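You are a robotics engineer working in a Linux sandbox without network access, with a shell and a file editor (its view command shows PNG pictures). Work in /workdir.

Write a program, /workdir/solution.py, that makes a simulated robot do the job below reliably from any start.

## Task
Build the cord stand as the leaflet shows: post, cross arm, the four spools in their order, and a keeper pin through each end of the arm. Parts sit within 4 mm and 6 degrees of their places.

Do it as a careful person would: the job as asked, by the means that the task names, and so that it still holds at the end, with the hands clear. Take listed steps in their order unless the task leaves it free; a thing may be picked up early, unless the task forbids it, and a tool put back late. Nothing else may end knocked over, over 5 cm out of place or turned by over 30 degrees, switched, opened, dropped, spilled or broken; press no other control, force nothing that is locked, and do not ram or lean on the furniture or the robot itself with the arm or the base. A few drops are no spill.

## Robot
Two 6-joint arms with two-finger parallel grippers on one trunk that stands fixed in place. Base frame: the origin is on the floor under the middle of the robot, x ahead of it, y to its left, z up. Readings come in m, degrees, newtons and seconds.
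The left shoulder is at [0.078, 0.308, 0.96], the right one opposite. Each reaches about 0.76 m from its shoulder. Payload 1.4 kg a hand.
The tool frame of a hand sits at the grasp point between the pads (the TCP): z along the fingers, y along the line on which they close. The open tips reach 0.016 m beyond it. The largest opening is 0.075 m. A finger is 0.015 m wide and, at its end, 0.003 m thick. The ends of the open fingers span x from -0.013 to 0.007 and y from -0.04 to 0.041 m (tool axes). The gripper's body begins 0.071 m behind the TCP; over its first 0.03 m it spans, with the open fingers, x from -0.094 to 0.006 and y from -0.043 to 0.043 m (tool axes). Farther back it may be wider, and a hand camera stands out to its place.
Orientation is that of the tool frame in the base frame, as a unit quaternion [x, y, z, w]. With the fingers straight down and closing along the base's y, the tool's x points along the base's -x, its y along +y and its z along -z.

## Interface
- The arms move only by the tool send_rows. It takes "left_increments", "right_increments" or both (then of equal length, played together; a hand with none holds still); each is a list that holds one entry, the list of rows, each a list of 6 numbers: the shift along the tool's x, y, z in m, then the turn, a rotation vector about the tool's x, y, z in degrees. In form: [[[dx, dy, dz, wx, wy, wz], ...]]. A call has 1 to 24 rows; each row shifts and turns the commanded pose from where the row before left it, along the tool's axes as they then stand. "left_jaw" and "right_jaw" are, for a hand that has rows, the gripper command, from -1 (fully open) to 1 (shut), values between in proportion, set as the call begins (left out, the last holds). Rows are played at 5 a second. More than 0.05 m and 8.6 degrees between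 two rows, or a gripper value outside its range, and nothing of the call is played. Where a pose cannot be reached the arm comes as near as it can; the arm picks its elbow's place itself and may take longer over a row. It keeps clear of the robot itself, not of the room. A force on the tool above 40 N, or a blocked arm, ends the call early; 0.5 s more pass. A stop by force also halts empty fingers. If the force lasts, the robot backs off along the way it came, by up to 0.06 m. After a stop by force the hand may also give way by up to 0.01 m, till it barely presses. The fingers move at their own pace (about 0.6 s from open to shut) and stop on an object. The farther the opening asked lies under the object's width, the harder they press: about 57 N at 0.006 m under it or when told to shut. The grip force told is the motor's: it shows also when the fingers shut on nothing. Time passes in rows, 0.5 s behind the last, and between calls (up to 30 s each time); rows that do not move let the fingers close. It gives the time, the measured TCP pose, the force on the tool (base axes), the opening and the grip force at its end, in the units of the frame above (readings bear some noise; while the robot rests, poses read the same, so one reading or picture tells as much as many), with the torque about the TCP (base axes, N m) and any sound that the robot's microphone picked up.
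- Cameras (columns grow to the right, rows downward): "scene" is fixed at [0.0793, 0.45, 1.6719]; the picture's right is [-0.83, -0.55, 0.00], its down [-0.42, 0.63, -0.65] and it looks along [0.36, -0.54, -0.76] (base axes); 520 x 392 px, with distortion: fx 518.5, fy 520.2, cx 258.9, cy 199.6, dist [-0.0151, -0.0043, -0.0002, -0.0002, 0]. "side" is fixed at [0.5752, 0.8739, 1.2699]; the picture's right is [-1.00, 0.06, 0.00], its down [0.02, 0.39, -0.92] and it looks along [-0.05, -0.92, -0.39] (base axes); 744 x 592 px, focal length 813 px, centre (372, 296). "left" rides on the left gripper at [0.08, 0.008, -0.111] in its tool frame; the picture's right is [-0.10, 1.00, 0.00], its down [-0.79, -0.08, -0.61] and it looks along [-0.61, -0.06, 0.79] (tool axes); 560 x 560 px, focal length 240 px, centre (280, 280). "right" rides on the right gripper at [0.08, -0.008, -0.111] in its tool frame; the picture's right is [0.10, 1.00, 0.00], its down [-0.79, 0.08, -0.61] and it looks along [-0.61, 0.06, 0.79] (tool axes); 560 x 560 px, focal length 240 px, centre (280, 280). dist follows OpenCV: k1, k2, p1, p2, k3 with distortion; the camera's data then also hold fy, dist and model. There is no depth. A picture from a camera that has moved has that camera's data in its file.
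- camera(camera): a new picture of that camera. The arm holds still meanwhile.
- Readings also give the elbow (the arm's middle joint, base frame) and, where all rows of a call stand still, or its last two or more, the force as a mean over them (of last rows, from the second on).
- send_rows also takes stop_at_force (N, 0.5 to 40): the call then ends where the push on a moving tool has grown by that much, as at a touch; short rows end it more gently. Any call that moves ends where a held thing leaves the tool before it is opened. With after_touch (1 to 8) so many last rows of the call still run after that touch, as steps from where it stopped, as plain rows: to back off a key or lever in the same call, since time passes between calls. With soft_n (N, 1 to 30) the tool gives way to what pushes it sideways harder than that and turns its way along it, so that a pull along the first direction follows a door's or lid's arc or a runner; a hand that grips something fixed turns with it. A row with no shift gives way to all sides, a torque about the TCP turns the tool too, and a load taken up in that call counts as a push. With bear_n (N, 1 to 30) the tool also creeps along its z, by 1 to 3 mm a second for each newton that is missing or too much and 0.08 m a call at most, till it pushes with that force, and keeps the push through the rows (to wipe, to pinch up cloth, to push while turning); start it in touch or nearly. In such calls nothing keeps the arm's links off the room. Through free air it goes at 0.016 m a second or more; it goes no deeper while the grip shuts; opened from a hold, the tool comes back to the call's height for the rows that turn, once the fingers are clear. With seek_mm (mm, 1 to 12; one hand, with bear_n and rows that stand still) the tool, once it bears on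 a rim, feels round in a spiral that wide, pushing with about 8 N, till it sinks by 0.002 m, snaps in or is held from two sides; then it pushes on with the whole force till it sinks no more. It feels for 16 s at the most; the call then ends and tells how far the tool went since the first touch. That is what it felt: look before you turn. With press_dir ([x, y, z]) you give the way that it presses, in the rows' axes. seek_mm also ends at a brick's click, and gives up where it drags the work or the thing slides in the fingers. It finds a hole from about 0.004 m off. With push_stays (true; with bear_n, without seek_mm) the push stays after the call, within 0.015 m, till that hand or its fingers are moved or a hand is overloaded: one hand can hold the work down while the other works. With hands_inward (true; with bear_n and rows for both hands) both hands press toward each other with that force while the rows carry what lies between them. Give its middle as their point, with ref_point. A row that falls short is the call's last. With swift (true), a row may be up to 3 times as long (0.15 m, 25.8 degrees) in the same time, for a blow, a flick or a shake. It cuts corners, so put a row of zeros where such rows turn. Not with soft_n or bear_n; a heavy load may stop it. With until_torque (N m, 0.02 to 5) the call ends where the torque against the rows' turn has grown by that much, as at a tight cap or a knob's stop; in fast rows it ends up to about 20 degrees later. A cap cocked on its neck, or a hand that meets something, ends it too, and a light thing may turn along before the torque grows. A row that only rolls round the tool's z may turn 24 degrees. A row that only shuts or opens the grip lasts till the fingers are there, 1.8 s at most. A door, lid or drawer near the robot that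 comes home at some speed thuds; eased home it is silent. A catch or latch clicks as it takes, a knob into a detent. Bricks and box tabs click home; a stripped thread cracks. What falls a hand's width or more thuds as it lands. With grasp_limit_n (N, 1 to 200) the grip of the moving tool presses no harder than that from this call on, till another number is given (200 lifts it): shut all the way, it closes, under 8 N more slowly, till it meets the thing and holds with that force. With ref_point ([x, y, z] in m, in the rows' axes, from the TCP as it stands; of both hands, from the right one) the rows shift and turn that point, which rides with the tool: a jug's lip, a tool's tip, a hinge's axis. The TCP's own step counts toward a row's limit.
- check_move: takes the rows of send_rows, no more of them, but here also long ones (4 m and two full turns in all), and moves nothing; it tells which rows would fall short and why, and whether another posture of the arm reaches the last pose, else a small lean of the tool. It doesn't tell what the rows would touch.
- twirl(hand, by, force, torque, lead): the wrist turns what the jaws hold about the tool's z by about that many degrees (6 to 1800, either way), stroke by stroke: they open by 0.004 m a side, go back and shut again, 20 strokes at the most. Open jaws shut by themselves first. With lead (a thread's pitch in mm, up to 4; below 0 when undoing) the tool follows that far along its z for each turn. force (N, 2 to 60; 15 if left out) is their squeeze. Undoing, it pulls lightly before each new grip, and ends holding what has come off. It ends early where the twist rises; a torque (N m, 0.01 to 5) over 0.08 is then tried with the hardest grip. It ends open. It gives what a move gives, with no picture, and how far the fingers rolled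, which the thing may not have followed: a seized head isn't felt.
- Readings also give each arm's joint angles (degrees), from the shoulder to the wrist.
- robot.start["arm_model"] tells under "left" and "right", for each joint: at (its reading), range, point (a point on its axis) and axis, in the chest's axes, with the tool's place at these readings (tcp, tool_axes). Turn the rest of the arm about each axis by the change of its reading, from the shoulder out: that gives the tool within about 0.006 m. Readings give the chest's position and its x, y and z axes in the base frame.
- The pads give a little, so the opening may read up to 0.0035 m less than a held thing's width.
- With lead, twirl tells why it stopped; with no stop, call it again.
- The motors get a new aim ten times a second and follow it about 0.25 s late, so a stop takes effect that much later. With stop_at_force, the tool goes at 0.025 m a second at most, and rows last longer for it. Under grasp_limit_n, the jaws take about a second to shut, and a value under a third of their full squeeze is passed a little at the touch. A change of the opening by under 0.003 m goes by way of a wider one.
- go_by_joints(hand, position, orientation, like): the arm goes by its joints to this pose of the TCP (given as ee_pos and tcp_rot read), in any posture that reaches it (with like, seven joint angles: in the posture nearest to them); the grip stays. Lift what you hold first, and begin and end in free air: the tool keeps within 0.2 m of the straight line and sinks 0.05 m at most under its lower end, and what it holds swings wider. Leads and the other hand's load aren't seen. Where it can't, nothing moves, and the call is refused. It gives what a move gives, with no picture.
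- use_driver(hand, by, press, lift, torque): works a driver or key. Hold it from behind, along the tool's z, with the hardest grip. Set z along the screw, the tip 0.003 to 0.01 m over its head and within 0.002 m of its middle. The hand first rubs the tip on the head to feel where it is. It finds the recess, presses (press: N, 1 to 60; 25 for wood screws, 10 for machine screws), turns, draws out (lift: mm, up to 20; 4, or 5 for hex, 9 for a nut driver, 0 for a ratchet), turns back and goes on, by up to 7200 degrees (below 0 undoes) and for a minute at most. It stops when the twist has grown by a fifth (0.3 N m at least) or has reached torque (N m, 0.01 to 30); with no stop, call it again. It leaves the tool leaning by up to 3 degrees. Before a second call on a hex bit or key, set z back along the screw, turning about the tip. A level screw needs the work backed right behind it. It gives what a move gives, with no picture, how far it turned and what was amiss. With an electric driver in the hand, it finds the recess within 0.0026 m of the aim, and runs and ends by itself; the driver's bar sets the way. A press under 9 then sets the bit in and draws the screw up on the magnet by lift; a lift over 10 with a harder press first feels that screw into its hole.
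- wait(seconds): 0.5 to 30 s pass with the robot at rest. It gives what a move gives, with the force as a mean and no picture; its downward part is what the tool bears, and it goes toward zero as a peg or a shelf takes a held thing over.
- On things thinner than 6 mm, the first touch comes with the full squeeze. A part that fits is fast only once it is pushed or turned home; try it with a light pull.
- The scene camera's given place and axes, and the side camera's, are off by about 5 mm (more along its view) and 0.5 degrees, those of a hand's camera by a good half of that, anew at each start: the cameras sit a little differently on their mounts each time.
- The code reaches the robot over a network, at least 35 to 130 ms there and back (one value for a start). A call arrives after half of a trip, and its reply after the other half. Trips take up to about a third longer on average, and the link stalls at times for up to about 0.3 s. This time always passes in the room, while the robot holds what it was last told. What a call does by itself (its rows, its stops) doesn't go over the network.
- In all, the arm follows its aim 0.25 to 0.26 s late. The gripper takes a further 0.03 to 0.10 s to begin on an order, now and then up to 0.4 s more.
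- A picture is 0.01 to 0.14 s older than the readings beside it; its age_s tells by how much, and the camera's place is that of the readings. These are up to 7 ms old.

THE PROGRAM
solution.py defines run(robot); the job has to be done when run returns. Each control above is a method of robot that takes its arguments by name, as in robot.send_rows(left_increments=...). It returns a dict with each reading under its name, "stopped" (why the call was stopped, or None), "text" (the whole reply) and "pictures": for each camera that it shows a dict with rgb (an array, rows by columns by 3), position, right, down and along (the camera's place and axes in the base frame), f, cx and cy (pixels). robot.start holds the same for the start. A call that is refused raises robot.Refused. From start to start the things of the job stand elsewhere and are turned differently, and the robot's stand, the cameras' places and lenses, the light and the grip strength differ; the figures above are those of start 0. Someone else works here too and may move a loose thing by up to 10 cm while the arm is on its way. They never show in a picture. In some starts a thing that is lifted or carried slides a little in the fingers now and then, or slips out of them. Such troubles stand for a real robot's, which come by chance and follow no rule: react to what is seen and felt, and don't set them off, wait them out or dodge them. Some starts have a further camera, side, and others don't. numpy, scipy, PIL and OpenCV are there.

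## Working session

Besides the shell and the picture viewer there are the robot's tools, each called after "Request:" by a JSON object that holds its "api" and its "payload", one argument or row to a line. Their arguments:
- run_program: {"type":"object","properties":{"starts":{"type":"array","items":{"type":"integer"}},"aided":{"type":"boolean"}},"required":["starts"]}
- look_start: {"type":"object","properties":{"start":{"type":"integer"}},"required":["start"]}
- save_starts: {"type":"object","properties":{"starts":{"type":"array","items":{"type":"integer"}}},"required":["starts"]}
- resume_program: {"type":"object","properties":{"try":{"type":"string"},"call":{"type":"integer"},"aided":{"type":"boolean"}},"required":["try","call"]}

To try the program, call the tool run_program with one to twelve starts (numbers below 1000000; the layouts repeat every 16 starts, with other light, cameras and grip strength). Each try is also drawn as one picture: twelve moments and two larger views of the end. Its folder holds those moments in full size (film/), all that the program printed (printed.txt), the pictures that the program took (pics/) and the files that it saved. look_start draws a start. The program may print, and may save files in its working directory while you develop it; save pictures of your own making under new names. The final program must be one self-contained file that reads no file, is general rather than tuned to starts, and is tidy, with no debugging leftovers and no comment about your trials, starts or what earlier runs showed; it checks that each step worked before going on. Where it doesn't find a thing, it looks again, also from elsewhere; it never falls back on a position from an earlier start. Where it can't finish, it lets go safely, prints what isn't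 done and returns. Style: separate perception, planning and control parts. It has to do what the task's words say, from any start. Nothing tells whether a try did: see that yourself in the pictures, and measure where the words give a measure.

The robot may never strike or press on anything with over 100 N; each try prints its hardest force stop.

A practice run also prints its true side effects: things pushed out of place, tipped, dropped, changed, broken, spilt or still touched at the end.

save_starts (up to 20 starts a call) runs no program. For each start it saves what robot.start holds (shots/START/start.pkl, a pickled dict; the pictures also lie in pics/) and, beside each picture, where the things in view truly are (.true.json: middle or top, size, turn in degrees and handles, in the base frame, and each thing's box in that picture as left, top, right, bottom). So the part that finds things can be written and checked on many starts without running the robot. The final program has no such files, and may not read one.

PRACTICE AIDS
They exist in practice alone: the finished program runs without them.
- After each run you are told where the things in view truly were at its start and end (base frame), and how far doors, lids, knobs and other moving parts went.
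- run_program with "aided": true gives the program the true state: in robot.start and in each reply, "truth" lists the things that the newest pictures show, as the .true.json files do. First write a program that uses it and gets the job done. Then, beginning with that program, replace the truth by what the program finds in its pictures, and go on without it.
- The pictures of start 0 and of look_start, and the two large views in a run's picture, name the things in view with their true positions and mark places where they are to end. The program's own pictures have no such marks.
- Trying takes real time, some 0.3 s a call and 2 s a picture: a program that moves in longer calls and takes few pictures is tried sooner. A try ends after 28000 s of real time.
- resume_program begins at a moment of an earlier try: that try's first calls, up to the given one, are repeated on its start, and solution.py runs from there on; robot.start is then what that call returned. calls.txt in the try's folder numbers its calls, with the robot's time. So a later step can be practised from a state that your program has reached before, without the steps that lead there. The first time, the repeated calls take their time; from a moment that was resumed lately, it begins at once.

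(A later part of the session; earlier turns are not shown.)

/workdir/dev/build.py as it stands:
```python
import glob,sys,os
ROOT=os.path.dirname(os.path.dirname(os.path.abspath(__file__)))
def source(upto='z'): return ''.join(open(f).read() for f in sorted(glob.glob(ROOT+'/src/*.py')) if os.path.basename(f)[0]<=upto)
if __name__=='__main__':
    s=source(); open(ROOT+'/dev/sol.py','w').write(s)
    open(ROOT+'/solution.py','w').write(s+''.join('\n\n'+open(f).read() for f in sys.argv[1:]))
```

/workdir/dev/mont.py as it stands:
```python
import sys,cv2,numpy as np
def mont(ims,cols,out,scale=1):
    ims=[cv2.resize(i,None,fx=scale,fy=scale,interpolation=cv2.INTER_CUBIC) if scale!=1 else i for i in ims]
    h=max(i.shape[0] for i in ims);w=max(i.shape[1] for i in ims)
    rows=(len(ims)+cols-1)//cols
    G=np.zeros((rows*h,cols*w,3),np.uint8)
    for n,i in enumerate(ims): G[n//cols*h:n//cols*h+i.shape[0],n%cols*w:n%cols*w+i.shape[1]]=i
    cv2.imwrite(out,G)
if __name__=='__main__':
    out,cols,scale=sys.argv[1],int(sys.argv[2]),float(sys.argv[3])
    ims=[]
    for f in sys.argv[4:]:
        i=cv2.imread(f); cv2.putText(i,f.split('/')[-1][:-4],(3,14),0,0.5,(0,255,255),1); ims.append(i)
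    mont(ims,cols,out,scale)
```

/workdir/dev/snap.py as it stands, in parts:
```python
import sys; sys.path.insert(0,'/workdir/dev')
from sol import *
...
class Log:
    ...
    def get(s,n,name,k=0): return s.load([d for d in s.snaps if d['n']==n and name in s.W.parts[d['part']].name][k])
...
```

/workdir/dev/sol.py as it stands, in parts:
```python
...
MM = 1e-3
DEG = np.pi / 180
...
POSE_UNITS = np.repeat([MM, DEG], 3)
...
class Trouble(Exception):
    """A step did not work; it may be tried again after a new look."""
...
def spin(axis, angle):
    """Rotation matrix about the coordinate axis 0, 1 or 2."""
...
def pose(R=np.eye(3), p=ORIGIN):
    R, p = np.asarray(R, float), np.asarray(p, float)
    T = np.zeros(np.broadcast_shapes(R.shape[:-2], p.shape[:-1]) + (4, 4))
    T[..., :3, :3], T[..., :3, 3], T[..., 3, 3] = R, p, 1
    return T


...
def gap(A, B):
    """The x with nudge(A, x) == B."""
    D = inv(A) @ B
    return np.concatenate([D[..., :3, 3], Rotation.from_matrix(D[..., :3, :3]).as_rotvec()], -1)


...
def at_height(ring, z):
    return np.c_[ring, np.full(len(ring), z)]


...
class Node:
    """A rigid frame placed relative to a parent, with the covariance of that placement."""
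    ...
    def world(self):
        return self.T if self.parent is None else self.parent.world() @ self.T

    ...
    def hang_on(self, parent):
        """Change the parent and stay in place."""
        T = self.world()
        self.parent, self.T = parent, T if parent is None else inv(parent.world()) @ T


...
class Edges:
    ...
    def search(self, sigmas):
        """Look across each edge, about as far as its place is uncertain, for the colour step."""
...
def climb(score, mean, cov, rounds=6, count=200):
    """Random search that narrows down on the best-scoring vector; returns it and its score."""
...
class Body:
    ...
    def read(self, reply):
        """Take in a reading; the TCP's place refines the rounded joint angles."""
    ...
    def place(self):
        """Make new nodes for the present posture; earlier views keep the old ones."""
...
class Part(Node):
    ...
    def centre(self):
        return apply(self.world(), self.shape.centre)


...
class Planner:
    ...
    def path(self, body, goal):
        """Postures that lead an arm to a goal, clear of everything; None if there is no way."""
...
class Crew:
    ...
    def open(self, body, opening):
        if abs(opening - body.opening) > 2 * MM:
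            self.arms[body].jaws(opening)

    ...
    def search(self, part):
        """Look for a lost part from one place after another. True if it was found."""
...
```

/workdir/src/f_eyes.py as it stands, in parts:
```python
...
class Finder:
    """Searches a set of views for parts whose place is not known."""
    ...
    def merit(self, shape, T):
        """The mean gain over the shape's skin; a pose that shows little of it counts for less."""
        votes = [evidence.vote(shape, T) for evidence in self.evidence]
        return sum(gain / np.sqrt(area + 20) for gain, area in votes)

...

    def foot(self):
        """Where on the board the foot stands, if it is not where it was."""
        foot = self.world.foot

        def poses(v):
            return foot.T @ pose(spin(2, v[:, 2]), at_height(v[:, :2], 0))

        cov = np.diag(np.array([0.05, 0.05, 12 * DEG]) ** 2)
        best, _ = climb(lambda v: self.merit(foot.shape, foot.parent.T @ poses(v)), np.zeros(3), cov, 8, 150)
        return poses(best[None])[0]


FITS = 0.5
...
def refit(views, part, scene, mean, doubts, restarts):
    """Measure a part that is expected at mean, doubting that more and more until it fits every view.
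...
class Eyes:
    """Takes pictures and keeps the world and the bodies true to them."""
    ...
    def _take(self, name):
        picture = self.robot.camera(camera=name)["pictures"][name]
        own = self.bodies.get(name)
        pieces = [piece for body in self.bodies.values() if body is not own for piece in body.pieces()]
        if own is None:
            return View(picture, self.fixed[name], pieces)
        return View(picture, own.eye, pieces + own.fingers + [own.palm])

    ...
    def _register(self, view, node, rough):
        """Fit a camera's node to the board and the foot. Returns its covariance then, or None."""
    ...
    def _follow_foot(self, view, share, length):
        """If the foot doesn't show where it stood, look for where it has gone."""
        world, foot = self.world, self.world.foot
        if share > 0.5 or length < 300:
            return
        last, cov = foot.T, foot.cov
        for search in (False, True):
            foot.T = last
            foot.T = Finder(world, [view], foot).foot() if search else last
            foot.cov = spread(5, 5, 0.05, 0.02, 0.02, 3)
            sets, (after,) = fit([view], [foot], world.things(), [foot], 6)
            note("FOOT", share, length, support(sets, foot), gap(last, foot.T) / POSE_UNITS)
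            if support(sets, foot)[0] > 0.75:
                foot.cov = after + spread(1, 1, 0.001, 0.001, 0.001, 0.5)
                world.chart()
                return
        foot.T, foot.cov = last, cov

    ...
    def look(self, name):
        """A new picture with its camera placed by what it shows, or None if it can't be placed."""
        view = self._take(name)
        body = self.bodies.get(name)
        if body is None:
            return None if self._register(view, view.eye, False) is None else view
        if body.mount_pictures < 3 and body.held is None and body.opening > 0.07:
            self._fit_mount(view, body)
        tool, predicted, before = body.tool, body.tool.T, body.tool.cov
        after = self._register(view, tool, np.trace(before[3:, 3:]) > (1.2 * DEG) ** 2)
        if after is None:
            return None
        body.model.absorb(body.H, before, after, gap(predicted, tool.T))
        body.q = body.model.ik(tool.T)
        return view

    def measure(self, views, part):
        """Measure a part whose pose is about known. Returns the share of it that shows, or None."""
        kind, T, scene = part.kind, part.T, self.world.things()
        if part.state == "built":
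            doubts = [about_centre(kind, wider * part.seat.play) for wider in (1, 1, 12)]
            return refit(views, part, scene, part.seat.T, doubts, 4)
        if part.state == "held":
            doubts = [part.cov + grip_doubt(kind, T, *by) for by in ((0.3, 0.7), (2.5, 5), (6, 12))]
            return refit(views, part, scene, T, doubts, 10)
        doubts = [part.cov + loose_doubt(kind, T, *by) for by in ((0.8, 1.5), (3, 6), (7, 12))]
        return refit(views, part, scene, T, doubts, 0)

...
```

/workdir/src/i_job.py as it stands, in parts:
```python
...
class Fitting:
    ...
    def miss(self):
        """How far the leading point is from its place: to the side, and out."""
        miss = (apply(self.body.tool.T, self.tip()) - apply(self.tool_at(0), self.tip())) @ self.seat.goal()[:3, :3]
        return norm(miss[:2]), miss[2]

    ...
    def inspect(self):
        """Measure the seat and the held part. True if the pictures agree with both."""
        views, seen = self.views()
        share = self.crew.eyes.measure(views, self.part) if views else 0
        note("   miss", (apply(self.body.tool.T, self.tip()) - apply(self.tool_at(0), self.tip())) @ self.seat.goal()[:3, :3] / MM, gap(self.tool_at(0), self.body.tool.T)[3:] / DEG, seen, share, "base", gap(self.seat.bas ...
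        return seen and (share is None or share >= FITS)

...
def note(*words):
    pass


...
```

View /workdir/v/ov_133.png

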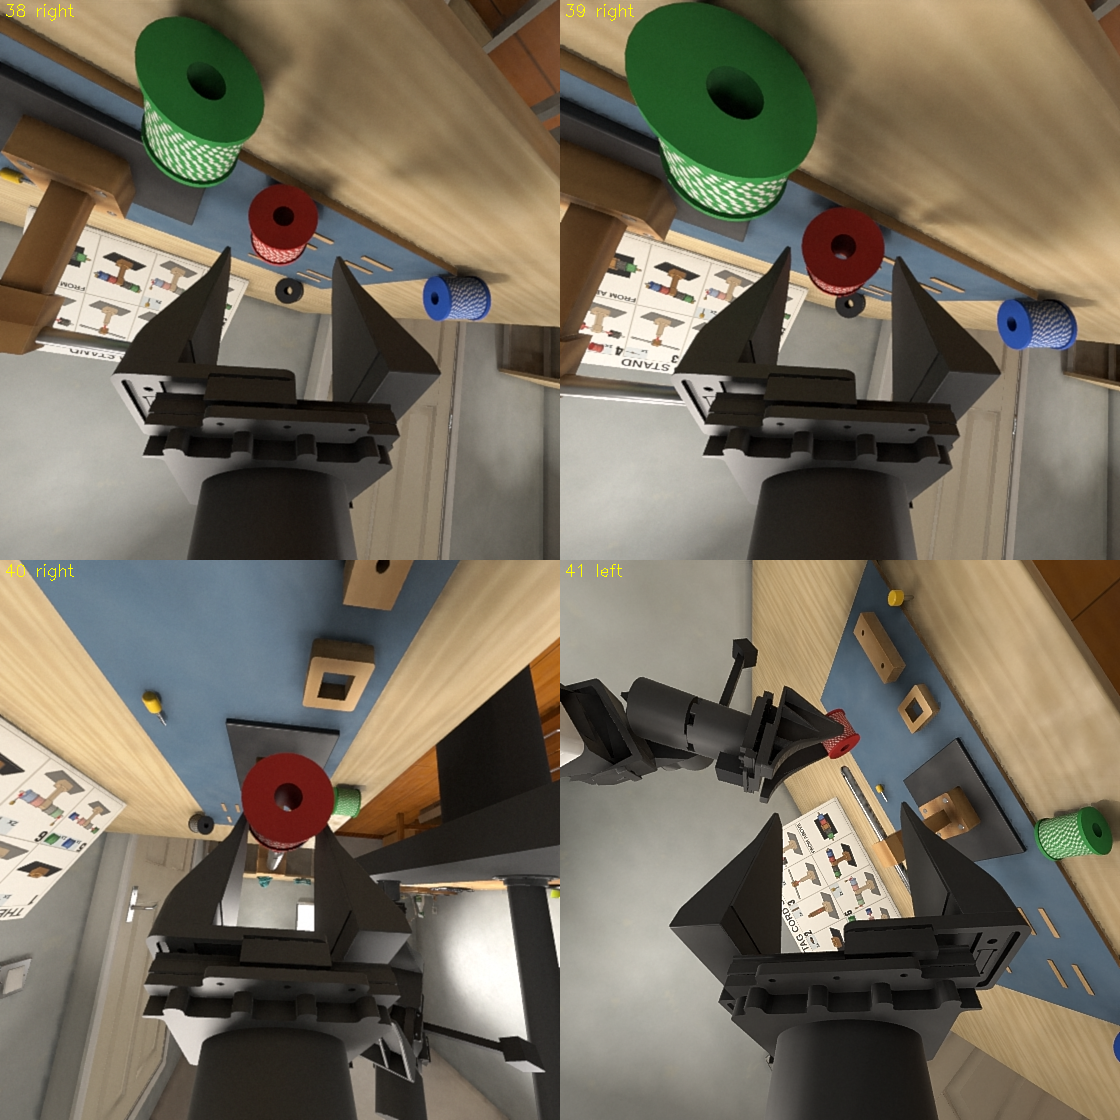

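```bash
cd /workdir && cp -r src v/src_before_fix5 && cat > /tmp/unseen.py <<'E'
import glob,re
n=0
for f in sorted(glob.glob('/workdir/runs/0[12]*_start*/notes.txt')):
    L=open(f).read().splitlines(); last=None
    for i,l in enumerate(L):
        m=re.search(r'miss \[.*\] (True|False) (\S+) base',l)
        if m and 'reach' not in l: last=(m.group(1),m.group(2),l)
        if ' entered ' in l and last:
            n+=1
            if last[0]=='False' or (last[1]!='None' and float(last[1])<0.5):
                nxt=[x for x in L[i:i+8] if ' miss [' in x and 'reach' not in x][:1]
                print(f.split('/')[-2],last[2][:110],'->',nxt and nxt[0][16:90])
print(n)
E
python /tmp/unseen.py | tail -40; cat dev/sol.py; grep -n "^def \|^[A-Z_, ]* = " src/a_math.py
```

```text
024_start133 [101  235s p33]    miss [-0.6 -0.4 23.1] [-0.5  0.2  0. ] False 0.95 base [ 0.5 -0.3  0.4 -0.1 -0.7 -0.2] ->    miss [-0.3 -0.7 10. ] [ 0.2 -0.2  0. ] False 0.86 base [ 0.5 -0.3  0.4 
024_start133 [110  244s p38]    miss [ 0.3  0.7 22.3] [-0.2 -0.2 -0.1] False 0.93 base [ 0.5 -0.3  0.4 -0.1 -0.7 -0.2] ->    miss [-1.6  1.   8.4] [-0.1  0.1 -0.1] False 0.94 base [ 0.5 -0.3  0.4 
024_start133 [118  252s p43]    miss [ 0.7  0.  23.5] [ 0.  -0.3  0.3] False 0.92 base [ 0.5 -0.3  0.4 -0.1 -0.7 -0.2] ->    miss [-1.7  2.4  8. ] [-0.2  0.1 -0.2] False 0.92 base [ 0.5 -0.3  0.4 
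024_start133 [132  270s p48]    miss [ 0.8 -0.2 21.8] [-0.2  0.  -0. ] False 0.92 base [ 0.5 -0.3  0.4 -0.1 -0.7 -0.2] ->    miss [-0.4  0.9  8.8] [-0.2  0.2 -0.2] False 0.89 base [ 0.5 -0.3  0.4 
024_start133 [141  278s p53]    miss [ 0.3 -0.1 23.9] [-0.2 -0.1  0.1] False 0.9 base [ 0.5 -0.3  0.4 -0.1 -0.7 -0.2] ->    miss [-1.2  1.5  8.5] [ 0.  -0.   0.2] False 0.91 base [ 0.5 -0.3  0.4 
024_start133 [150  287s p58]    miss [-0.1  0.4 22.1] [-0.1  0.   0.1] False 0.9 base [ 0.5 -0.3  0.4 -0.1 -0.7 -0.2] ->    miss [-3.3 -1.8 18.3] [1.6 0.6 0.5] False 0.9 base [ 0.5 -0.3  0.4 -0.1
024_start133 [163  306s p64]    miss [-0.3  0.4 22.7] [-0.2  0.2 -0.1] False 0.91 base [ 0.5 -0.3  0.4 -0.1 -0.7 -0.2] ->    miss [-0.9  1.1  9.2] [-0.1  0.1 -0. ] False 0.94 base [ 0.5 -0.3  0.4 
024_start133 [176  322s p69]    miss [-0.4  0.4 23.5] [-0.2 -0.   0.1] False 0.91 base [ 0.5 -0.3  0.4 -0.1 -0.7 -0.2] ->    miss [-0.1  0.4  8.2] [ 0.1 -0.3  0.4] False 0.93 base [ 0.5 -0.3  0.4 
024_start133 [183  327s p74]    miss [-0.   0.1 24.5] [-0.1 -0.   0.2] False 0.92 base [ 0.5 -0.3  0.4 -0.1 -0.7 -0.2] ->    miss [-1.4  1.3  8.9] [-0.1 -0.  -0.3] False 0.92 base [ 0.5 -0.3  0.4 
024_start133 [192  337s p79]    miss [ 0.1 -0.2 23.5] [-0.1 -0.1 -0.2] False 0.91 base [ 0.5 -0.3  0.4 -0.1 -0.7 -0.2] ->    miss [-0.6  1.2  7.8] [-0.2  0.1  0.2] False 0.91 base [ 0.5 -0.3  0.4 
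024_start133 [203  349s p84]    miss [-0.6  0.5 22.6] [-0.2  0.  -0.1] False 0.88 base [ 0.5 -0.3  0.4 -0.1 -0.7 -0.2] ->    miss [ 0.1  0.  10.7] [0.2 0.1 0.4] False 0.77 base [ 0.5 -0.3  0.4 -0.
024_start133 [214  362s p89]    miss [-0.6  0.5 22.7] [-0.2  0.1 -0.1] False 0.87 base [ 0.5 -0.3  0.4 -0.1 -0.7 -0.2] ->    miss [-1.7 -1.7 18.2] [1.2 0.2 0.4] False 0.89 base [ 0.5 -0.3  0.4 -0.
024_start138 [184  374s p59]    miss [ -0.   -0.6 111.1] [0.  0.5 0.1] False 0.75 base [-0.4  0.5  0.4 -0.2 -4.   5.3] ->    miss [ -2.1  -1.6 105.5] [-0.5  2.1 -0. ] False 0.72 base [-0.4  0.5  0
024_start138 [194  384s p64]    miss [  0.5   0.3 111. ] [ 0.1  0.2 -0. ] False 0.75 base [-0.4  0.5  0.4 -0.2 -4.   5.3] ->    miss [ -4.8  15.3 102.4] [-0.   9.6 -0.9] True 0.75 base [ 0.4 -0.3  0.
024_start138 [205  398s p69]    miss [ -0.6  -0.9 109.9] [-0.2  0.1 -0.1] False 0.73 base [-0.9  0.5  0.3 -0.2 -4.   5.5] ->    miss [ -2.1  -2.3 105.8] [-0.7  2.  -0.2] False 0.71 base [-0.9  0.5  0
025_start133 [134  254s p47]    miss [  0.3   0.4 110.3] [ 0.   0.  -0.2] True 0.11 base [-0.5 -0.3  0.2 -0.  -0.2 -0.3] ->    miss [ -2.9   3.  102.6] [ 2.  -1.1  1.7] True 0.11 base [-0.4 -0.6  0.
719
"""Builds the cord stand: post, cross arm, four spools and two keeper pins.

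The file has four parts. Geometry holds the arms' kinematics and the parts' shapes. Perception
fits those shapes to pictures and learns from each picture where the hand truly is. Planning
chooses grasps, resting places and paths. Control drives the soft joints and runs the steps.
"""

import contextlib
import copy
import itertools

import cv2
import numpy as np
from scipy.linalg import block_diag
from scipy.spatial import ConvexHull
from scipy.spatial.transform import Rotation

MM = 1e-3
DEG = np.pi / 180
EX, EY, EZ = np.eye(3)
ORIGIN = np.zeros(3)
POSE_UNITS = np.repeat([MM, DEG], 3)
SIDES = {"left": 1, "right": -1}


class Trouble(Exception):
    """A step did not work; it may be tried again after a new look."""


class Blocked(Trouble):
    """An arm was stopped because it met something or lost what it held."""


class Changed(Trouble):
    """Things no longer stand as they did when the step was planned."""


# ============================================================================
# GEOMETRY
# ============================================================================
# Poses are 4 x 4 matrices. Most helpers also take stacks of them.

def unit(v):
    v = np.asarray(v, float)
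    return v / (np.linalg.norm(v, axis=-1, keepdims=True) + 1e-12)


def norm(v):
    return np.linalg.norm(v, axis=-1)


def rot(vector):
    """Rotation matrix of a rotation vector."""
    return Rotation.from_rotvec(vector).as_matrix()


def spin(axis, angle):
    """Rotation matrix about the coordinate axis 0, 1 or 2."""
    angle = np.asarray(angle, float)
    i, j = (axis + 1) % 3, (axis + 2) % 3
    R = np.zeros(angle.shape + (3, 3))
    R[..., axis, axis] = 1
    R[..., i, i] = R[..., j, j] = np.cos(angle)
    R[..., j, i] = np.sin(angle)
    R[..., i, j] = -R[..., j, i]
    return R


def pose(R=np.eye(3), p=ORIGIN):
    R, p = np.asarray(R, float), np.asarray(p, float)
    T = np.zeros(np.broadcast_shapes(R.shape[:-2], p.shape[:-1]) + (4, 4))
    T[..., :3, :3], T[..., :3, 3], T[..., 3, 3] = R, p, 1
    return T


def shift(x=0.0, y=0.0, z=0.0):
    return pose(p=(x, y, z))


def turn(axis, degrees):
    return pose(spin(axis, np.asarray(degrees) * DEG))


def inv(T):
    R = np.swapaxes(T[..., :3, :3], -1, -2)
    return pose(R, -(R @ T[..., :3, 3:])[..., 0])


def apply(T, points):
    """One point or a list of points, carried by a pose."""
    points = np.asarray(points, float)
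    if points.ndim == 1:
        return T[..., :3, :3] @ points + T[..., :3, 3]
    return points @ np.swapaxes(T[..., :3, :3], -1, -2) + T[..., None, :3, 3]


def moved(T, offset):
    """The pose T carried along an offset that is given in the outer frame."""
    return pose(T[..., :3, :3], T[..., :3, 3] + offset)


def nudge(T, x):
    """The pose T shifted by x[:3] and turned by x[3:], both in its own axes."""
    return T @ pose(rot(x[..., 3:]), x[..., :3])


def gap(A, B):
    """The x with nudge(A, x) == B."""
    D = inv(A) @ B
    return np.concatenate([D[..., :3, 3], Rotation.from_matrix(D[..., :3, :3]).as_rotvec()], -1)


def line(A, B, step=8 * MM):
    """Poses from A to B, both included, at most a step or three degrees apart."""
    x = gap(A, B)
    count = int(max(norm(x[:3]) / step, norm(x[3:]) / (3 * DEG))) + 2
    return nudge(A, np.linspace(0, 1, count)[:, None] * x)


def spread(*sigmas):
    """Covariance of a pose from three sigmas in mm and three in degrees, in its own axes."""
    return np.diag((np.array(sigmas, float) * POSE_UNITS) ** 2)


def adjoint(T):
    """Takes a small motion of the frame T, given in its own axes, into the outer frame's."""
    R = T[:3, :3]
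    return np.block([[R, np.cross(T[:3, 3], R.T).T], [np.zeros((3, 3)), R]])


# ----------------------------------------------------------------------------
# Arm kinematics
# ----------------------------------------------------------------------------

REAL_JOINTS = [0, 1, 3, 4, 5, 6]


class Chain:
    """One arm: a swivel, three parallel pitch joints, a wrist yaw and a roll."""

    def __init__(self, start, side):
        model = start["arm_model"][side]
        chest = np.array(start["chest position"], float)
        at = np.array(model["at"])[REAL_JOINTS] * DEG
        point = np.array(model["point"])[REAL_JOINTS] + chest
        axis = np.array(model["axis"])[REAL_JOINTS]
        self.limits = np.array(model["range"])[REAL_JOINTS] * DEG
        self.base = np.r_[point[0, :2], point[1, 2]]
        self.sign = np.ones(6)
        self.sign[0] = np.sign(axis[0, 2])
        plane = spin(2, self.sign[0] * at[0])
        local = (point - self.base) @ plane
        self.shoulder = local[1, 0]
        self.upper = norm(local[2] - local[1])
        fore = local[3] - local[2]
        self.fore = norm(fore)
        self.elbow_offset = np.arctan2(fore[0], fore[2]) - at[1] - at[2]
        link = plane @ spin(1, at[1:4].sum())
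        self.wrist = (point[4] - point[3]) @ link[:, 2]
        self.sign[4] = np.sign(axis[4] @ link[:, 0])
        tool = np.array(model["tool_axes"]).T
        self.sign[5] = np.sign(axis[5] @ tool[:, 2])
        self.tcp = (np.array(model["tcp"]) + chest - point[3] - self.wrist * link[:, 2]) @ tool

    def frames(self, q):
        """Poses of the upper arm, the forearm, the wrist link and the tool; z runs along each."""
        swivel = spin(2, self.sign[0] * q[..., 0])
        upper = pose(swivel @ spin(1, q[..., 1]), self.base + self.shoulder * swivel[..., 0])
        fore = upper @ pose(spin(1, q[..., 2] + self.elbow_offset), self.upper * EZ)
        wrist = fore @ pose(spin(1, q[..., 3] - self.elbow_offset), self.fore * EZ)
        hand = spin(0, self.sign[4] * (q[..., 4] - np.pi / 2)) @ spin(2, self.sign[5] * q[..., 5])
        return upper, fore, wrist, wrist @ pose(hand, self.wrist * EZ + hand @ self.tcp)

    def fk(self, q):
        return self.frames(q)[3]

    def jacobian(self, q, point=ORIGIN):
        """Per joint: the shift of a point, given in the tool frame, and the tool's turn (base axes)."""
        upper, fore, wrist, tool = self.frames(q)
        centre = apply(wrist, self.wrist * EZ)
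        pivots = np.array([self.base, upper[:3, 3], fore[:3, 3], wrist[:3, 3], centre, centre])
        axes = np.array([EZ, upper[:3, 1], upper[:3, 1], upper[:3, 1], wrist[:3, 0], tool[:3, 2]])
        axes *= self.sign[:, None]
        return np.vstack([np.cross(axes, apply(tool, point) - pivots).T, axes.T])

    def ik(self, T):
        """Elbow-up joint angles for a tool pose, limits not checked; NaN beyond reach."""
        R = T[..., :3, :3]
        centre = T[..., :3, 3] - R @ self.tcp - self.base
        swivel = np.arctan2(centre[..., 1], centre[..., 0])
        R = spin(2, -swivel) @ R
        pitch = np.arctan2(R[..., 0, 2], R[..., 2, 2]) % (2 * np.pi)
        dx = norm(centre[..., :2]) - self.shoulder - self.wrist * np.sin(pitch)
        dz = centre[..., 2] - self.wrist * np.cos(pitch)
        c = (dx * dx + dz * dz - self.upper ** 2 - self.fore ** 2) / (2 * self.upper * self.fore)
        bend = np.arccos(np.where(np.abs(c) < 1, c, np.nan))
        lean = np.arctan2(dx, dz) - np.arctan2(self.fore * np.sin(bend), self.upper + self.fore * c)
        elbow = bend - self.elbow_offset
        yaw = -np.arcsin(np.clip(R[..., 1, 2], -1, 1))
        rest = spin(0, -yaw) @ spin(1, -pitch) @ R
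        return np.stack([self.sign[0] * swivel, lean, elbow, pitch - lean - elbow,
                         np.pi / 2 + self.sign[4] * yaw,
                         self.sign[5] * np.arctan2(rest[..., 1, 0], rest[..., 0, 0])], -1)

    def margin(self, q):
        """Angle left to the nearest joint limit, stretched elbow or wrist singularity."""
        left = np.minimum(q - self.limits[:, 0], self.limits[:, 1] - q).min(-1)
        left = np.minimum(left, (q[..., 2] + self.elbow_offset - 15 * DEG) / 2)
        return np.nan_to_num(np.minimum(left, 72 * DEG - np.abs(q[..., 4] - np.pi / 2)), nan=-1.0)

    def weight_torque(self, q):
        """Torque of the arm's own weight about each joint, for links of about a kilogram."""
        upper, fore, wrist, _ = self.frames(q)
        hand = -self.jacobian(q, -0.6 * self.tcp)[2]
        out = spin(2, self.sign[0] * q[0])[:, 0]
        reach = np.array([upper[:3, 3], fore[:3, 3], wrist[:3, 3]]) @ out
        hand[1] += (reach[1] - reach[0]) / 2 + (reach[1] + reach[2]) / 2 - reach[0]
        hand[2] += (reach[2] - reach[1]) / 2
        return 9.81 * hand


# ----------------------------------------------------------------------------
# Shapes: what things look like and what room they take
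# ----------------------------------------------------------------------------

(ANY, TABLE, BOARD, WOOD, PLATE, STEEL, HOLE, YELLOW, HAND,
 RED, BLACK, BLUE, GREEN, RED_CORD, BLACK_CORD, BLUE_CORD, GREEN_CORD) = range(17)
CORD = RED_CORD - RED


class Solid:
    """A convex solid, normals . x <= offsets, of one material."""

    def __init__(self, corners, stuff):
        self.hull = ConvexHull(corners)
        planes = np.unique(self.hull.equations.round(7), axis=0)
        self.normals, self.offsets = planes[:, :3], -planes[:, 3]
        self.low, self.high = corners.min(0), corners.max(0)
        self.centre = (self.low + self.high) / 2
        self.radius = norm(corners - self.centre).max()
        self.stuff = stuff

    def entry(self, origin, rays):
        """How far each unit ray from the origin runs before it enters; inf for a miss."""
        rate = rays @ self.normals.T
        rate[np.abs(rate) < 1e-9] = 1e-9
        t = (self.offsets - self.normals @ origin) / rate
        near = np.where(rate < 0, t, -np.inf).max(1)
        far = np.where(rate < 0, np.inf, t).min(1)
        return np.where((near < far) & (near > 0), near, np.inf)

    def distance(self, points):
        """A lower bound of the distance to each point, negative inside."""
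        return (points @ self.normals.T - self.offsets).max(1)

    def scatter(self, area_each, random):
        """Points strewn evenly over the surface, and their normals."""
        triangles = self.hull.points[self.hull.simplices]
        areas = np.cumsum(norm(np.cross(triangles[:, 1] - triangles[:, 0], triangles[:, 2] - triangles[:, 0]))) / 2
        face = np.searchsorted(areas, np.arange(area_each / 2, areas[-1], area_each))
        shares = random.dirichlet(np.ones(3), len(face))
        return np.einsum("ij,ijk->ik", shares, triangles[face]), self.hull.equations[face, :3]


def outline(hx, hy, r=0.0):
    """Corners of a rounded rectangle, counter-clockwise."""
    n = 12 if r >= min(hx, hy) - 1e-9 else (4 if r > 0 else 0)
    corners = np.array([(sx * (hx - r) + r * np.cos(a), sy * (hy - r) + r * np.sin(a))
                        for k, (sx, sy) in enumerate(((1, 1), (-1, 1), (-1, -1), (1, -1)))
                        for a in (k + np.linspace(0, 1, n + 1)) * np.pi / 2])
    return corners[norm(corners - np.roll(corners, 1, 0)) > 1e-9]


def at_height(ring, z):
    return np.c_[ring, np.full(len(ring), z)]


class Shape:
    """The solids of one rigid thing, with samples of its edges and its skin. Builders take mm."""

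    def __init__(self, spacing):
        self.spacing = spacing
        self.solids = []
        self._edges = []

    def _edge(self, a, b, face1, face2, out, stuff, kind):
        n = max(1, round(norm(b - a) / self.spacing))
        for t in (np.arange(n) + 0.5) / n:
            self._edges.append(np.r_[(a + t * (b - a)) * MM, unit(b - a), face1, face2, out,
                                     norm(b - a) / n * MM, stuff, kind])

    def loft(self, low, high, stuff, rims=(0, 1), sharp_top=False, dark_side=False, edges=True):
        """The solid between two rings. A sharp top rim shows even where both its faces do."""
        every = 3 if len(low) >= 48 else 1
        self.solids.append(Solid(np.vstack([low[::every], high[::every]]) * MM, stuff))
< truncated lines 313-2540 >
        """How far the leading point is from its place: to the side, and out."""
        miss = (apply(self.body.tool.T, self.tip()) - apply(self.tool_at(0), self.tip())) @ self.seat.goal()[:3, :3]
        return norm(miss[:2]), miss[2]

    def views(self):
        """New pictures, and whether they agree with where the thing that carries the seat is taken to be."""
        views = []
        for body in filter(None, (self.body, self.watcher)):
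            with contextlib.suppress(Trouble):
                views.append(self.crew.look(body))
        if not views or self.seat.base not in self.crew.world.parts:
            return views, bool(views)
        share = self.crew.eyes.measure(views, self.seat.base)
        return views, share is None or share >= FITS

    def inspect(self):
        """Measure the seat and the held part. True if the pictures agree with both."""
        views, seen = self.views()
        share = self.crew.eyes.measure(views, self.part) if views else 0
        note("   miss", (apply(self.body.tool.T, self.tip()) - apply(self.tool_at(0), self.tip())) @ self.seat.goal()[:3, :3] / MM, gap(self.tool_at(0), self.body.tool.T)[3:] / DEG, seen, share, "base", gap(self.seat.base.seat.T, self.seat.base.T) / POSE_UNITS if isinstance(self.seat.base, Part) else "")
        return seen and (share is None or share >= FITS)

    def post_watcher(self):
        crew, seat, other = self.crew, self.seat, self.crew.planner.other(self.body)
        home = self.tool_at(seat.let_go)
        tools = [self.tool_at(seat.depth), self.tool_at(seat.depth / 2), home, moved(home, self.leg.give.away)]
        postures = [q for q in self.body.model.ik(np.array(tools)) if not np.isnan(q).any()]
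        points = np.array([apply(seat.goal(seat.depth + out), seat.tip) for out in (0.003, 0.015)])
        q = crew.planner.watchpoint(other, self.body, postures, points, self.axis)
        if q is not None:
            with contextlib.suppress(Trouble):
                crew.go(other, q)
                self.watcher = other
        note("watcher", q is not None, self.watcher is not None)

    def check_room(self):
        """The part may have slid in the fingers; the hand must still fit where it has to go."""
        change = gap(self.leg.give.tool, self.tool_at(self.seat.let_go))
        if norm(change[:3]) > 9 * MM or norm(change[3:]) > 10 * DEG:
            raise Changed(f"the {self.part.name} has slid in the fingers")

    def align(self):
        """Hold the leading point just before the mouth of the seat."""
        seat = self.seat
        for _ in range(3):
            self.check_room()
            self.arm.reach(self.tool_at(seat.depth + 3.5 * MM), seat.slack, self.tip(), self.axis, 6)
            if self.inspect() and self.miss()[0] < 1.3 * seat.slack + 0.3 * MM:
                return

    def enter(self):
        """Try to go in, and go on if the part has only begun to. True if the pictures show that it is in."""
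        seat = self.seat
        self.part.seat = seat
        for stroke in (10 * MM, 14 * MM):
            self.arm.straight(self.tool_at(max(seat.depth - stroke, seat.let_go)), 4 * MM, touching=True)
            self.crew.world.foot.cov += spread(0.3, 0.3, 0, 0, 0, 0.2)
            note("entered", np.array(self.miss()) / MM, self.body.force)
            seen = self.inspect()
            aside, out = self.miss()
            if not (seen and 3 * MM < seat.depth - out <= 6 * MM and aside < 3 * MM):
                break
        return seen and seat.depth - out > 6 * MM and aside < 5 * MM

    def draw_back(self, clear):
        """Move straight out of the seat until the leading point is so far clear of its mouth."""
        way = self.seat.depth + clear - self.miss()[1]
        if way > 1 * MM:
            self.arm.straight(moved(self.body.tool.T, self.axis * way), touching=True)

    def slide_home(self):
        """Go in by short moves, so that a jam builds up little force, and push the part home."""
        seat, arm, body = self.seat, self.arm, self.body
        for _ in range(9):
            stop = max(self.miss()[1] - 22 * MM, seat.let_go)
            arm.straight(self.tool_at(stop, square=True), 5 * MM, touching=True)
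            note("slid", np.array(self.miss()) / MM, body.force)
            if self.miss()[1] > stop + 6 * MM:
                self.inspect()
            elif stop == seat.let_go:
                break
        for share in (1, 1.5, 2) if seat.force else ():
            with contextlib.suppress(Blocked):
                arm.straight(moved(body.tool.T, -self.axis * np.clip(self.miss()[1] + 1 * MM, 1 * MM, 10 * MM)),
                             push=(-self.axis * share * seat.force, self.tip()))
            note("pushed", np.array(self.miss()) / MM, body.force)
            arm.straight(body.tool.T, touching=True)
            self.inspect()
            if self.miss()[1] < 1.2 * MM:
                break

    def finish(self):
        """The part is in its seat: bring it home, let go, and see where it is."""
        self.part.seat = self.seat
        with contextlib.suppress(Trouble):
            self.slide_home()
        self.crew.release(self.body, self.leg.give)
        self.part.state = "lost"
        views, _ = self.views()
        if views:
            self.crew.eyes.find_in_seat(views, self.part)

    def run(self):
        crew, body, seat = self.crew, self.body, self.seat
        crew.make_way(body)
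        crew.go(body, body.model.ik(self.tool_at(seat.depth + HOVER + 0.01)))
        self.post_watcher()
        self.inspect()
        try:
            for _ in range(6):
                self.align()
                if self.enter():
                    break
                self.draw_back(5 * MM)
                self.inspect()
            else:
                raise Trouble(f"the {self.part.name} did not enter")
        except Trouble:
            with contextlib.suppress(Trouble):
                self.draw_back(HOVER + 0.01)
            raise
        self.finish()
        with contextlib.suppress(Trouble):
            crew.make_way(body)


# ----------------------------------------------------------------------------
# The job
# ----------------------------------------------------------------------------

class Job:
    """Fills the seats in the leaflet's order."""

    def __init__(self, robot):
        self.crew = Crew(robot)
        self.world, self.planner = self.crew.world, self.crew.planner
        self.missing, self.weighed = set(), set()

    def find_lost_parts(self, seat):
        """Search for all lost parts; one that stays missing is searched for again when its turn comes."""
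        for part in self.world.with_state("lost"):
            wanted = part in seat.parts or part in seat.base.chain()
            if (wanted or part not in self.missing) and not self.crew.search(part):
                self.missing.add(part)

    def carry_aside(self, part, leg):
        self.crew.take(part, leg)
        with self.planner.trying(leg.body, leg.give):
            self.crew.put_down(part, leg)

    def forestall(self, seat):
        """Move a part early that the growing stand would shut in. True if there was one."""
        stand = inv(self.world.foot.world())
        for part in self.world.with_state("loose"):
            x, y, _ = apply(stand, part.centre())
            case = seat, part, round(x / 0.01), round(y / 0.01)
            if part.kind.round and part not in seat.parts and x > -0.1 and abs(y) < 0.2 and case not in self.weighed:
                leg = self.planner.way_aside(part) if self.planner.best_moved_before(part, seat) else None
                if leg is not None:
                    note("forestall", part.name, leg.body.side, leg.cost)
                    self.carry_aside(part, leg)
                    return True
                self.weighed.add(case)
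        return False

    def make_room(self, parts):
        """Move a neighbour away from parts that can't be reached. True if there was one."""
        for part, other in itertools.product(parts, self.world.with_state("loose")):
            near = other.shape.distance(apply(inv(other.T) @ part.T, part.shape.probes)).min() < 0.04
            leg = self.planner.way_aside(other) if near and other not in parts else None
            if leg is not None:
                self.carry_aside(other, leg)
                return True
        return False

    def fetch(self, seat):
        """Take the part that has the best way to a seat."""
        parts = [part for part in seat.parts if part.state == "loose"]
        if not parts:
            raise Trouble(f"the {seat.parts[0].name} was not found")
        options = [(part, leg) for part in parts if (leg := self.planner.way(part, seat)) is not None]
        part, leg = min(options, key=lambda option: option[1].cost, default=(parts[0], None))
        stroke = self.planner.stroke(part) if leg is None or leg.cost > 12 else None
        if stroke is not None:
            self.crew.roll_nearer(part, stroke)
        elif leg is not None:
            note("fetch", part.name, leg.body.side, leg.final, leg.cost, "width", leg.width / MM, leg.take.cost, leg.give.cost)
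            self.crew.take(part, leg)
        elif not self.make_room(parts):
            for part in parts:
                part.state, self.crew.last_view = "lost", None
            raise Trouble(f"the {seat.parts[0].name} can't be reached")

    def deliver(self, part, seat, regrip):
        """Bring the held part to its seat, or to where it can be taken anew."""
        if part in seat.parts:
            leg = self.planner.way(part, seat, (1, 2) if regrip else (0, 1, 2))
        else:
            leg = self.planner.way_aside(part)
        note("deliver", part.name, leg and (leg.body.side, leg.final, round(leg.cost, 1)))
        if leg is None:
            self.crew.abandon(next(body for body in self.crew.arms if body.held is part))
            return
        with self.planner.trying(leg.body, leg.give):
            if leg.final:
                Fitting(self.crew, part, leg, seat).run()
            else:
                self.crew.put_down(part, leg)

    def reseat(self, seat):
        """Grip a built-in part again and bring it home, square to the foot."""
        part = seat.tenant()
        leg = self.planner.way(part, seat, (0,))
        if leg is None:
            raise Trouble(f"the {seat.name} can't be pushed home")
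        part.hang_on(None)
        part.state = "loose"
        try:
            self.crew.grip(part, leg)
        except Trouble:
            part.state = "lost"
            raise
        Fitting(self.crew, part, leg, seat).finish()

    def fill(self, seat):
        """Do one thing after another until a part sits in the seat."""
        troubles = with_this_grip = 0
        for _ in range(40):
            try:
                for part in self.world.with_state("held"):
                    self.deliver(part, seat, regrip=with_this_grip >= 2)
                    break
                else:
                    with_this_grip = 0
                    self.find_lost_parts(seat)
                    if seat.filled():
                        note("RESULT", seat.name, gap(seat.T, seat.tenant().T) / POSE_UNITS)
                        return
                    if seat.tenant() is not None:
                        self.reseat(seat)
                    elif not self.forestall(seat):
                        self.fetch(seat)
            except Trouble as trouble:
                note("TROUBLE", trouble)
                troubles, with_this_grip = troubles + 1, with_this_grip + 1
                if troubles > 12:
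                    raise
                print(f"Trying again ({seat.name}): {trouble}.")
                self.crew.notice_drops()
        raise Trouble(f"the {seat.name} could not be brought to its place")

    def audit(self):
        """Look at the finished stand from both sides; a part that doesn't show in its seat is lost."""
        crew, world = self.crew, self.world
        views = [crew.look_at(crew.bodies[side], world.arm.centre(), (0.8, -0.5 * sign, -0.8), 0.27)
                 for side, sign in SIDES.items()]
        views = [view for view in views if view is not None]
        for part in world.parts[1:] if views else ():
            share = crew.eyes.measure(views, part)
            note("audit", part.name, share, gap(part.seat.T, part.T) / POSE_UNITS)
            if share is not None and share < 0.35 and part.kind.round:
                part.state = "lost"

    def askew(self):
        """Whether the cross arm stands turned within its play by more than is good for the pins' places."""
        return abs(gap(self.world.arm.seat.goal(square=True), self.world.arm.world())[5]) > 1.4 * DEG

    def run(self):
        self.crew.survey()
        for _ in range(4):
            for seat in self.planner.seats:
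                self.fill(seat)
            self.audit()
            note("askew", gap(self.world.arm.seat.goal(square=True), self.world.arm.world()) / POSE_UNITS)
            if self.askew():
                with contextlib.suppress(Trouble):
                    self.reseat(self.planner.seats[1])
            elif not self.undone():
                return

    def undone(self):
        return [seat.name for seat in self.planner.seats if not seat.filled()]

    def withdraw(self):
        """Set down whatever is still held, and take the hands away."""
        for body in sorted(self.crew.arms, key=lambda body: body.held is None):
            with contextlib.suppress(Trouble):
                if body.held is not None:
                    self.crew.abandon(body)
        for body in list(self.crew.arms) * 2:
            with contextlib.suppress(Trouble):
                self.crew.park(body)


def note(*words):
    pass


def run(robot):
    job = Job(robot)
    try:
        job.run()
    except (Trouble, np.linalg.LinAlgError) as trouble:
        print(f"Giving up: {trouble}.")
    job.withdraw()
    print("Not in place: " + ", ".join(job.undone()) + "." if job.undone() else "The cord stand is built.")
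18:MM = 1e-3
19:DEG = np.pi / 180
20:EX, EY, EZ = np.eye(3)
21:ORIGIN = np.zeros(3)
22:POSE_UNITS = np.repeat([MM, DEG], 3)
23:SIDES = {"left": 1, "right": -1}
43:def unit(v):
48:def norm(v):
52:def rot(vector):
57:def spin(axis, angle):
61:    R = np.zeros(angle.shape + (3, 3))
69:def pose(R=np.eye(3), p=ORIGIN):
71:    T = np.zeros(np.broadcast_shapes(R.shape[:-2], p.shape[:-1]) + (4, 4))
76:def shift(x=0.0, y=0.0, z=0.0):
80:def turn(axis, degrees):
84:def inv(T):
85:    R = np.swapaxes(T[..., :3, :3], -1, -2)
89:def apply(T, points):
97:def moved(T, offset):
102:def nudge(T, x):
107:def gap(A, B):
109:    D = inv(A) @ B
113:def line(A, B, step=8 * MM):
120:def spread(*sigmas):
125:def adjoint(T):
127:    R = T[:3, :3]
135:REAL_JOINTS = [0, 1, 3, 4, 5, 6]
188:        R = T[..., :3, :3]
191:        R = spin(2, -swivel) @ R
```

```bash
cd /workdir && cat > /tmp/e.py <<'E'
import sys; sys.path.insert(0,'/workdir/dev'); from ed import sub
F='src/f_eyes.py'
sub(F,'''        view = self._take(name)
        body = self.bodies.get(name)
        if body is None:
            return None if self._register(view, view.eye, False) is None else view
''','''        body = self.bodies.get(name)
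        if body is None:
            view = self._take(name)
            return None if self._register(view, view.eye, False) is None else view
        body.place()
        view = self._take(name)
''')
sub(F,'''    def foot(self):
        """Where on the board the foot stands, if it is not where it was."""
        foot = self.world.foot

        def poses(v):
            return foot.T @ pose(spin(2, v[:, 2]), at_height(v[:, :2], 0))

        cov = np.diag(np.array([0.05, 0.05, 12 * DEG]) ** 2)
        best, _ = climb(lambda v: self.merit(foot.shape, foot.parent.T @ poses(v)), np.zeros(3), cov, 8, 150)
        return poses(best[None])[0]
''','''    def slid(self, thing, axis, way, angle):
        """Where a thing shows that may have slid and turned in the plane across an axis of its parent."""
        def poses(v):
            return pose(spin(axis, v[:, 2]) @ thing.T[:3, :3], thing.T[:3, 3] + np.insert(v[:, :2], axis, 0, 1))

        def score(v):
            return self.merit(thing.shape, thing.parent.world() @ poses(v))

        return poses(climb(score, np.zeros(3), np.diag(np.array([way, way, angle]) ** 2), 8, 150)[0][None])[0]
''')
sub(F,"Finder(world, [view], foot).foot() if search","Finder(world, [view], foot).slid(foot, 2, 0.05, 12 * DEG) if search")
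sub(F,'''            return refit(views, part, scene, T, doubts, 10)
''','''            share = refit(views, part, scene, T, doubts, 10)
            if share is not None and share < FITS:
                T = Finder(self.world, views, part).slid(part, 1, 10 * MM, 15 * DEG)
                note("      slid", gap(part.T, T) / POSE_UNITS)
                share = refit(views, part, scene, T, doubts[1:], 10) or share
            return share
''')
J='src/i_job.py'
sub(J,'''            if self.inspect() and self.miss()[0] < 1.3 * seat.slack + 0.3 * MM:
                return
''','''            seen = self.inspect()
            if seen and self.miss()[0] < 1.3 * seat.slack + 0.3 * MM:
                break
        if not seen:
            raise Trouble(f"the {self.part.name} or its seat doesn't show where it should")
''')
sub(J,"except (Trouble, np.linalg.LinAlgError) as trouble:","except (Trouble, ValueError) as trouble:")
E
python /tmp/e.py && python dev/build.py dev/tail.py && cat dev/build.py && cat > /tmp/t.py <<'E'
import sys; sys.path.insert(0,'/workdir/dev')
from snap import *
import time
L=Log('025_start133')
for n in (41,43,45,47,49,51):
    W,V,p=L.get(n,'red')
    E=Eyes.__new__(Eyes); E.world=W
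    T=p.T; t=time.time(); own=V[0]; tool=Node(own.robot[-1].T); p.hang_on(tool); T=p.T
    r=E.measure(V,p); print(n,r,(p.T[:3,3]-T[:3,3])/MM,gap(T,p.T)[3:]/DEG,round(time.time()-t,1), p.centre())
E
python /tmp/t.py
```

```text
98
40 0.79 past axis 5.0 chord [-4.  6.]
40 1.09 past axis 5.0 chord [-1.   7.5]Traceback (most recent call last):
  File "/tmp/e.py", line 3, in <module>
    sub(F,'''        view = self._take(name)
    ~~~^^^^^^^^^^^^^^^^^^^^^^^^^^^^^^^^^^^^^
            body = self.bodies.get(name)
            ^^^^^^^^^^^^^^^^^^^^^^^^^^^^
    ...<7 lines>...
            view = self._take(name)
            ^^^^^^^^^^^^^^^^^^^^^^^
    ''')
    ^^^^
  File "/workdir/dev/ed.py", line 2, in sub
    p='/workdir/src/'+f; s=open(p).read(); assert s.count(a)>=1,(f,a); assert n==0 or s.count(a)==n,(f,a,s.count(a)); open(p,'w').write(s.replace(a,b))
                           ~~~~^^^
FileNotFoundError: [Errno 2] No such file or directory: '/workdir/src/src/f_eyes.py'
Traceback (most recent call last):
  File "/tmp/t.py", line 10, in <module>
    print(round(np.degrees(np.arctan2(-z[0],-z[2]))),round(c,2),'past axis',round((tip[:,0]*np.sign(z[0])).max()*1000,1),'chord',ax[inside,2][[0,-1]]*1000)
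                                                                                                                                 ~~~~~~~~~~~~^^^^^^^^
IndexError: index 0 is out of bounds for axis 0 with size 0
```

```bash
cd /workdir && sed -i "s#'src/f_eyes.py'#'f_eyes.py'#; s#'src/i_job.py'#'i_job.py'#" /tmp/e.py && python /tmp/e.py && python dev/build.py dev/tail.py && cat > /tmp/t.py <<'E'
import sys; sys.path.insert(0,'/workdir/dev')
from snap import *
import time
L=Log('025_start133')
for n in (41,43,45,47,49,51):
    W,V,p=L.get(n,'red')
    E=Eyes.__new__(Eyes); E.world=W
    T=p.T; t=time.time(); own=V[0]; tool=Node(own.robot[-1].T); p.hang_on(tool); T=p.T
    r=E.measure(V,p); print(n,r,(p.T[:3,3]-T[:3,3])/MM,gap(T,p.T)[3:]/DEG,round(time.time()-t,1), p.centre()*1000)
E
python /tmp/t.py 2>&1 | tail -20
```

```text
41 0.8449081062083175 [12.15 -0.24 11.62] [-0.99  3.02  0.1 ] 0.8 [ 438.91 -288.86  872.13]
43 0.9023222420085157 [12.2  -0.29 11.74] [-1.16  3.2   0.1 ] 0.8 [ 439.78 -270.04  872.67]
45 0.899453855590406 [12.17 -0.29 11.82] [-1.18  3.24  0.1 ] 0.8 [ 439.89 -270.01  872.69]
47 0.884972581254237 [12.17 -0.29 11.83] [-1.16  3.19  0.02] 0.8 [ 440.   -270.04  872.76]
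49 0.8997140507155529 [12.31 -0.31 11.65] [-1.12  3.37  0.08] 0.8 [ 441.79 -261.76  873.11]
51 0.8698640652659158 [12.28 -0.34 11.77] [-1.26  3.34  0.14] 0.8 [ 443.25 -269.74  873.4 ]
```

```bash
cd /workdir && cat > /tmp/far.py <<'E'
import glob,re
for f in sorted(glob.glob('/workdir/runs/0[12]*_start*/notes.txt')):
    name=f.split('/')[-2]
    if int(name[:3])<14: continue
    L=open(f).read().splitlines()
    for i,l in enumerate(L):
        m=re.search(r'(fetch|forestall) (\w+) spool (\w+) (?:(True|False) )?([\d.]+)',l)
        if m and float(m.group(5))>6.0:
            nxt=[x[17:80] for x in L[i+1:] if re.search('TROUBLE|fetch|RESULT|forestall',x)][:1]
            print(name,int(name.split('start')[1])%16,l[17:80],'->',nxt)
E
python /tmp/far.py | cut -c1-170 | tail -50; grep -E "fetch|deliver|TROUBLE|find green|jaws" runs/025_start144/notes.txt | sed -n '1,200p' | grep -A14 -m1 "fetch green" | cut -c1-150
```

```text
015_start64 0 orestall green spool right 9.65 -> ['etch cross arm right True 1.08 width 34.0 0.0 0.16']
019_start64 0 etch green spool left False 11.47 width 44.0 1.47 0.0 -> ['ESULT green spool [ 3.1  0.7  1.5 -0.5  1.9 -0. ]']
020_start80 0 orestall green spool right 8.14 -> ['ROUBLE the green spool has slid in the fingers']
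022_start112 0 etch green spool right True 8.47 width 44.0 3.77 1.2 -> ['ESULT green spool [ 1.3  0.2  0.5  0.5  0.1 -0. ]']
022_start128 0 orestall green spool right 8.24 -> ['etch red spool right True 0.1 width 44.0 0.0 0.0']
025_start144 0 etch black spool right True 8.55 width 44.0 6.55 0.0 -> ['ESULT black spool [ 1.6 -0.3  0.9  0.   0.  -0. ]']
025_start144 0 etch green spool right False 7.16 width 44.0 0.3 0.0 -> ['ROUBLE stopped in row 9 (right hand): the held thing left the t']
[238  472s p78] fetch green spool right False 7.16 width 44.0 0.3 0.0
[256  510s p80]    jaws right 45.5
[257  512s p80] deliver green spool ('right', np.False_, np.float64(3.0))
[258  517s p80] TROUBLE stopped in row 9 (right hand): the held thing left the tool; the commanded pose is now the measured one
[260  519s p80]    jaws right 0.0
[262  519s p82] find green spool  True [239.   34.6  15.8]
[262  519s p82] TROUBLE the green spool can't be reached
[264  519s p84] find green spool  True [238.9  34.6  15.9]
[264  519s p84] TROUBLE the green spool can't be reached
[266  519s p86] find green spool  True [239.   34.9  16.6]
[266  519s p86] TROUBLE the green spool can't be reached
[268  519s p88] find green spool  True [239.   34.5  15.6]
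[268  519s p88] TROUBLE the green spool can't be reached
[270  519s p90] find green spool  True [238.8  33.5  14.7]
[270  519s p90] TROUBLE the green spool can't be reached
```

```bash
cd /workdir && grep -h -A6 -E "(fetch|forestall) green" runs/0{19_start64,20_start80,22_start112,22_start128,25_start144}/notes.txt | grep -E "fetch green|forestall green|jaws|TROUBLE" | cut -c1-120; ls runs | grep -E "start(0|16|32|48|64|80|96|112|128|144)$"; sed -n '/fetch green/,/TROUBLE/p' runs/025_start144/notes.txt | head -20 | cut -c1-160; python dev/ov.py 025_start144 79 80 81 82 -p
```

```text
[138  827s p47] fetch green spool left False 11.47 width 44.0 1.47 0.0
[154  864s p49]    jaws left 42.9
[100  194s p38] forestall green spool right 8.14
[112  220s p40]    jaws right 42.9
[115  226s p41] TROUBLE the green spool has slid in the fingers
[246  480s p82] fetch green spool right True 0.0 width 44.0 0.0 0.0
[257  506s p84]    jaws right 44.9
[215  446s p73] fetch green spool right True 8.47 width 44.0 3.77 1.2
[228  477s p75]    jaws right 41.2
[ 85  188s p32] forestall green spool right 8.24
[ 98  216s p34]    jaws right 45.4
[237  477s p76] fetch green spool right True 0.19 width 44.0 0.13 0.0
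[246  500s p78]    jaws right 44.2
[238  472s p78] fetch green spool right False 7.16 width 44.0 0.3 0.0
[256  510s p80]    jaws right 45.5
012_start48
013_start48
015_start64
016_start64
017_start64
018_start64
019_start64
020_start80
021_start96
022_start112
022_start128
025_start144
[238  472s p78] fetch green spool right False 7.16 width 44.0 0.3 0.0
[245  494s p79] ANCHOR [-0.   0.8 -1.7  1.2  0.3 -0.4]
[249  500s p79]       reach 5 calls, miss [0.2 0.3 0.6] [-0.1  0.1  0.1]
[250  500s p80] look right True 0.9 388 [ 0.2  0.7 -0.3 -0.2  0.   0.1]
[252  504s p80] ANCHOR [ 0.1 -1.4  3.1 -1.5  0.1  0.2]
[255  508s p80]       reach 5 calls, miss [1.6 0.1 2. ] [-0.5  0.2  0.5]
[256  510s p80]    jaws right 45.5
[257  512s p80] deliver green spool ('right', np.False_, np.float64(3.0))
[257  512s p80]    roundabout
[258  517s p80] text stopped in row 9 (right hand): the held thing left the tool; the commanded pose is now the measured one 
[258  517s p80] TROUBLE stopped in row 9 (right hand): the held thing left the tool; the commanded pose is now the measured one
```

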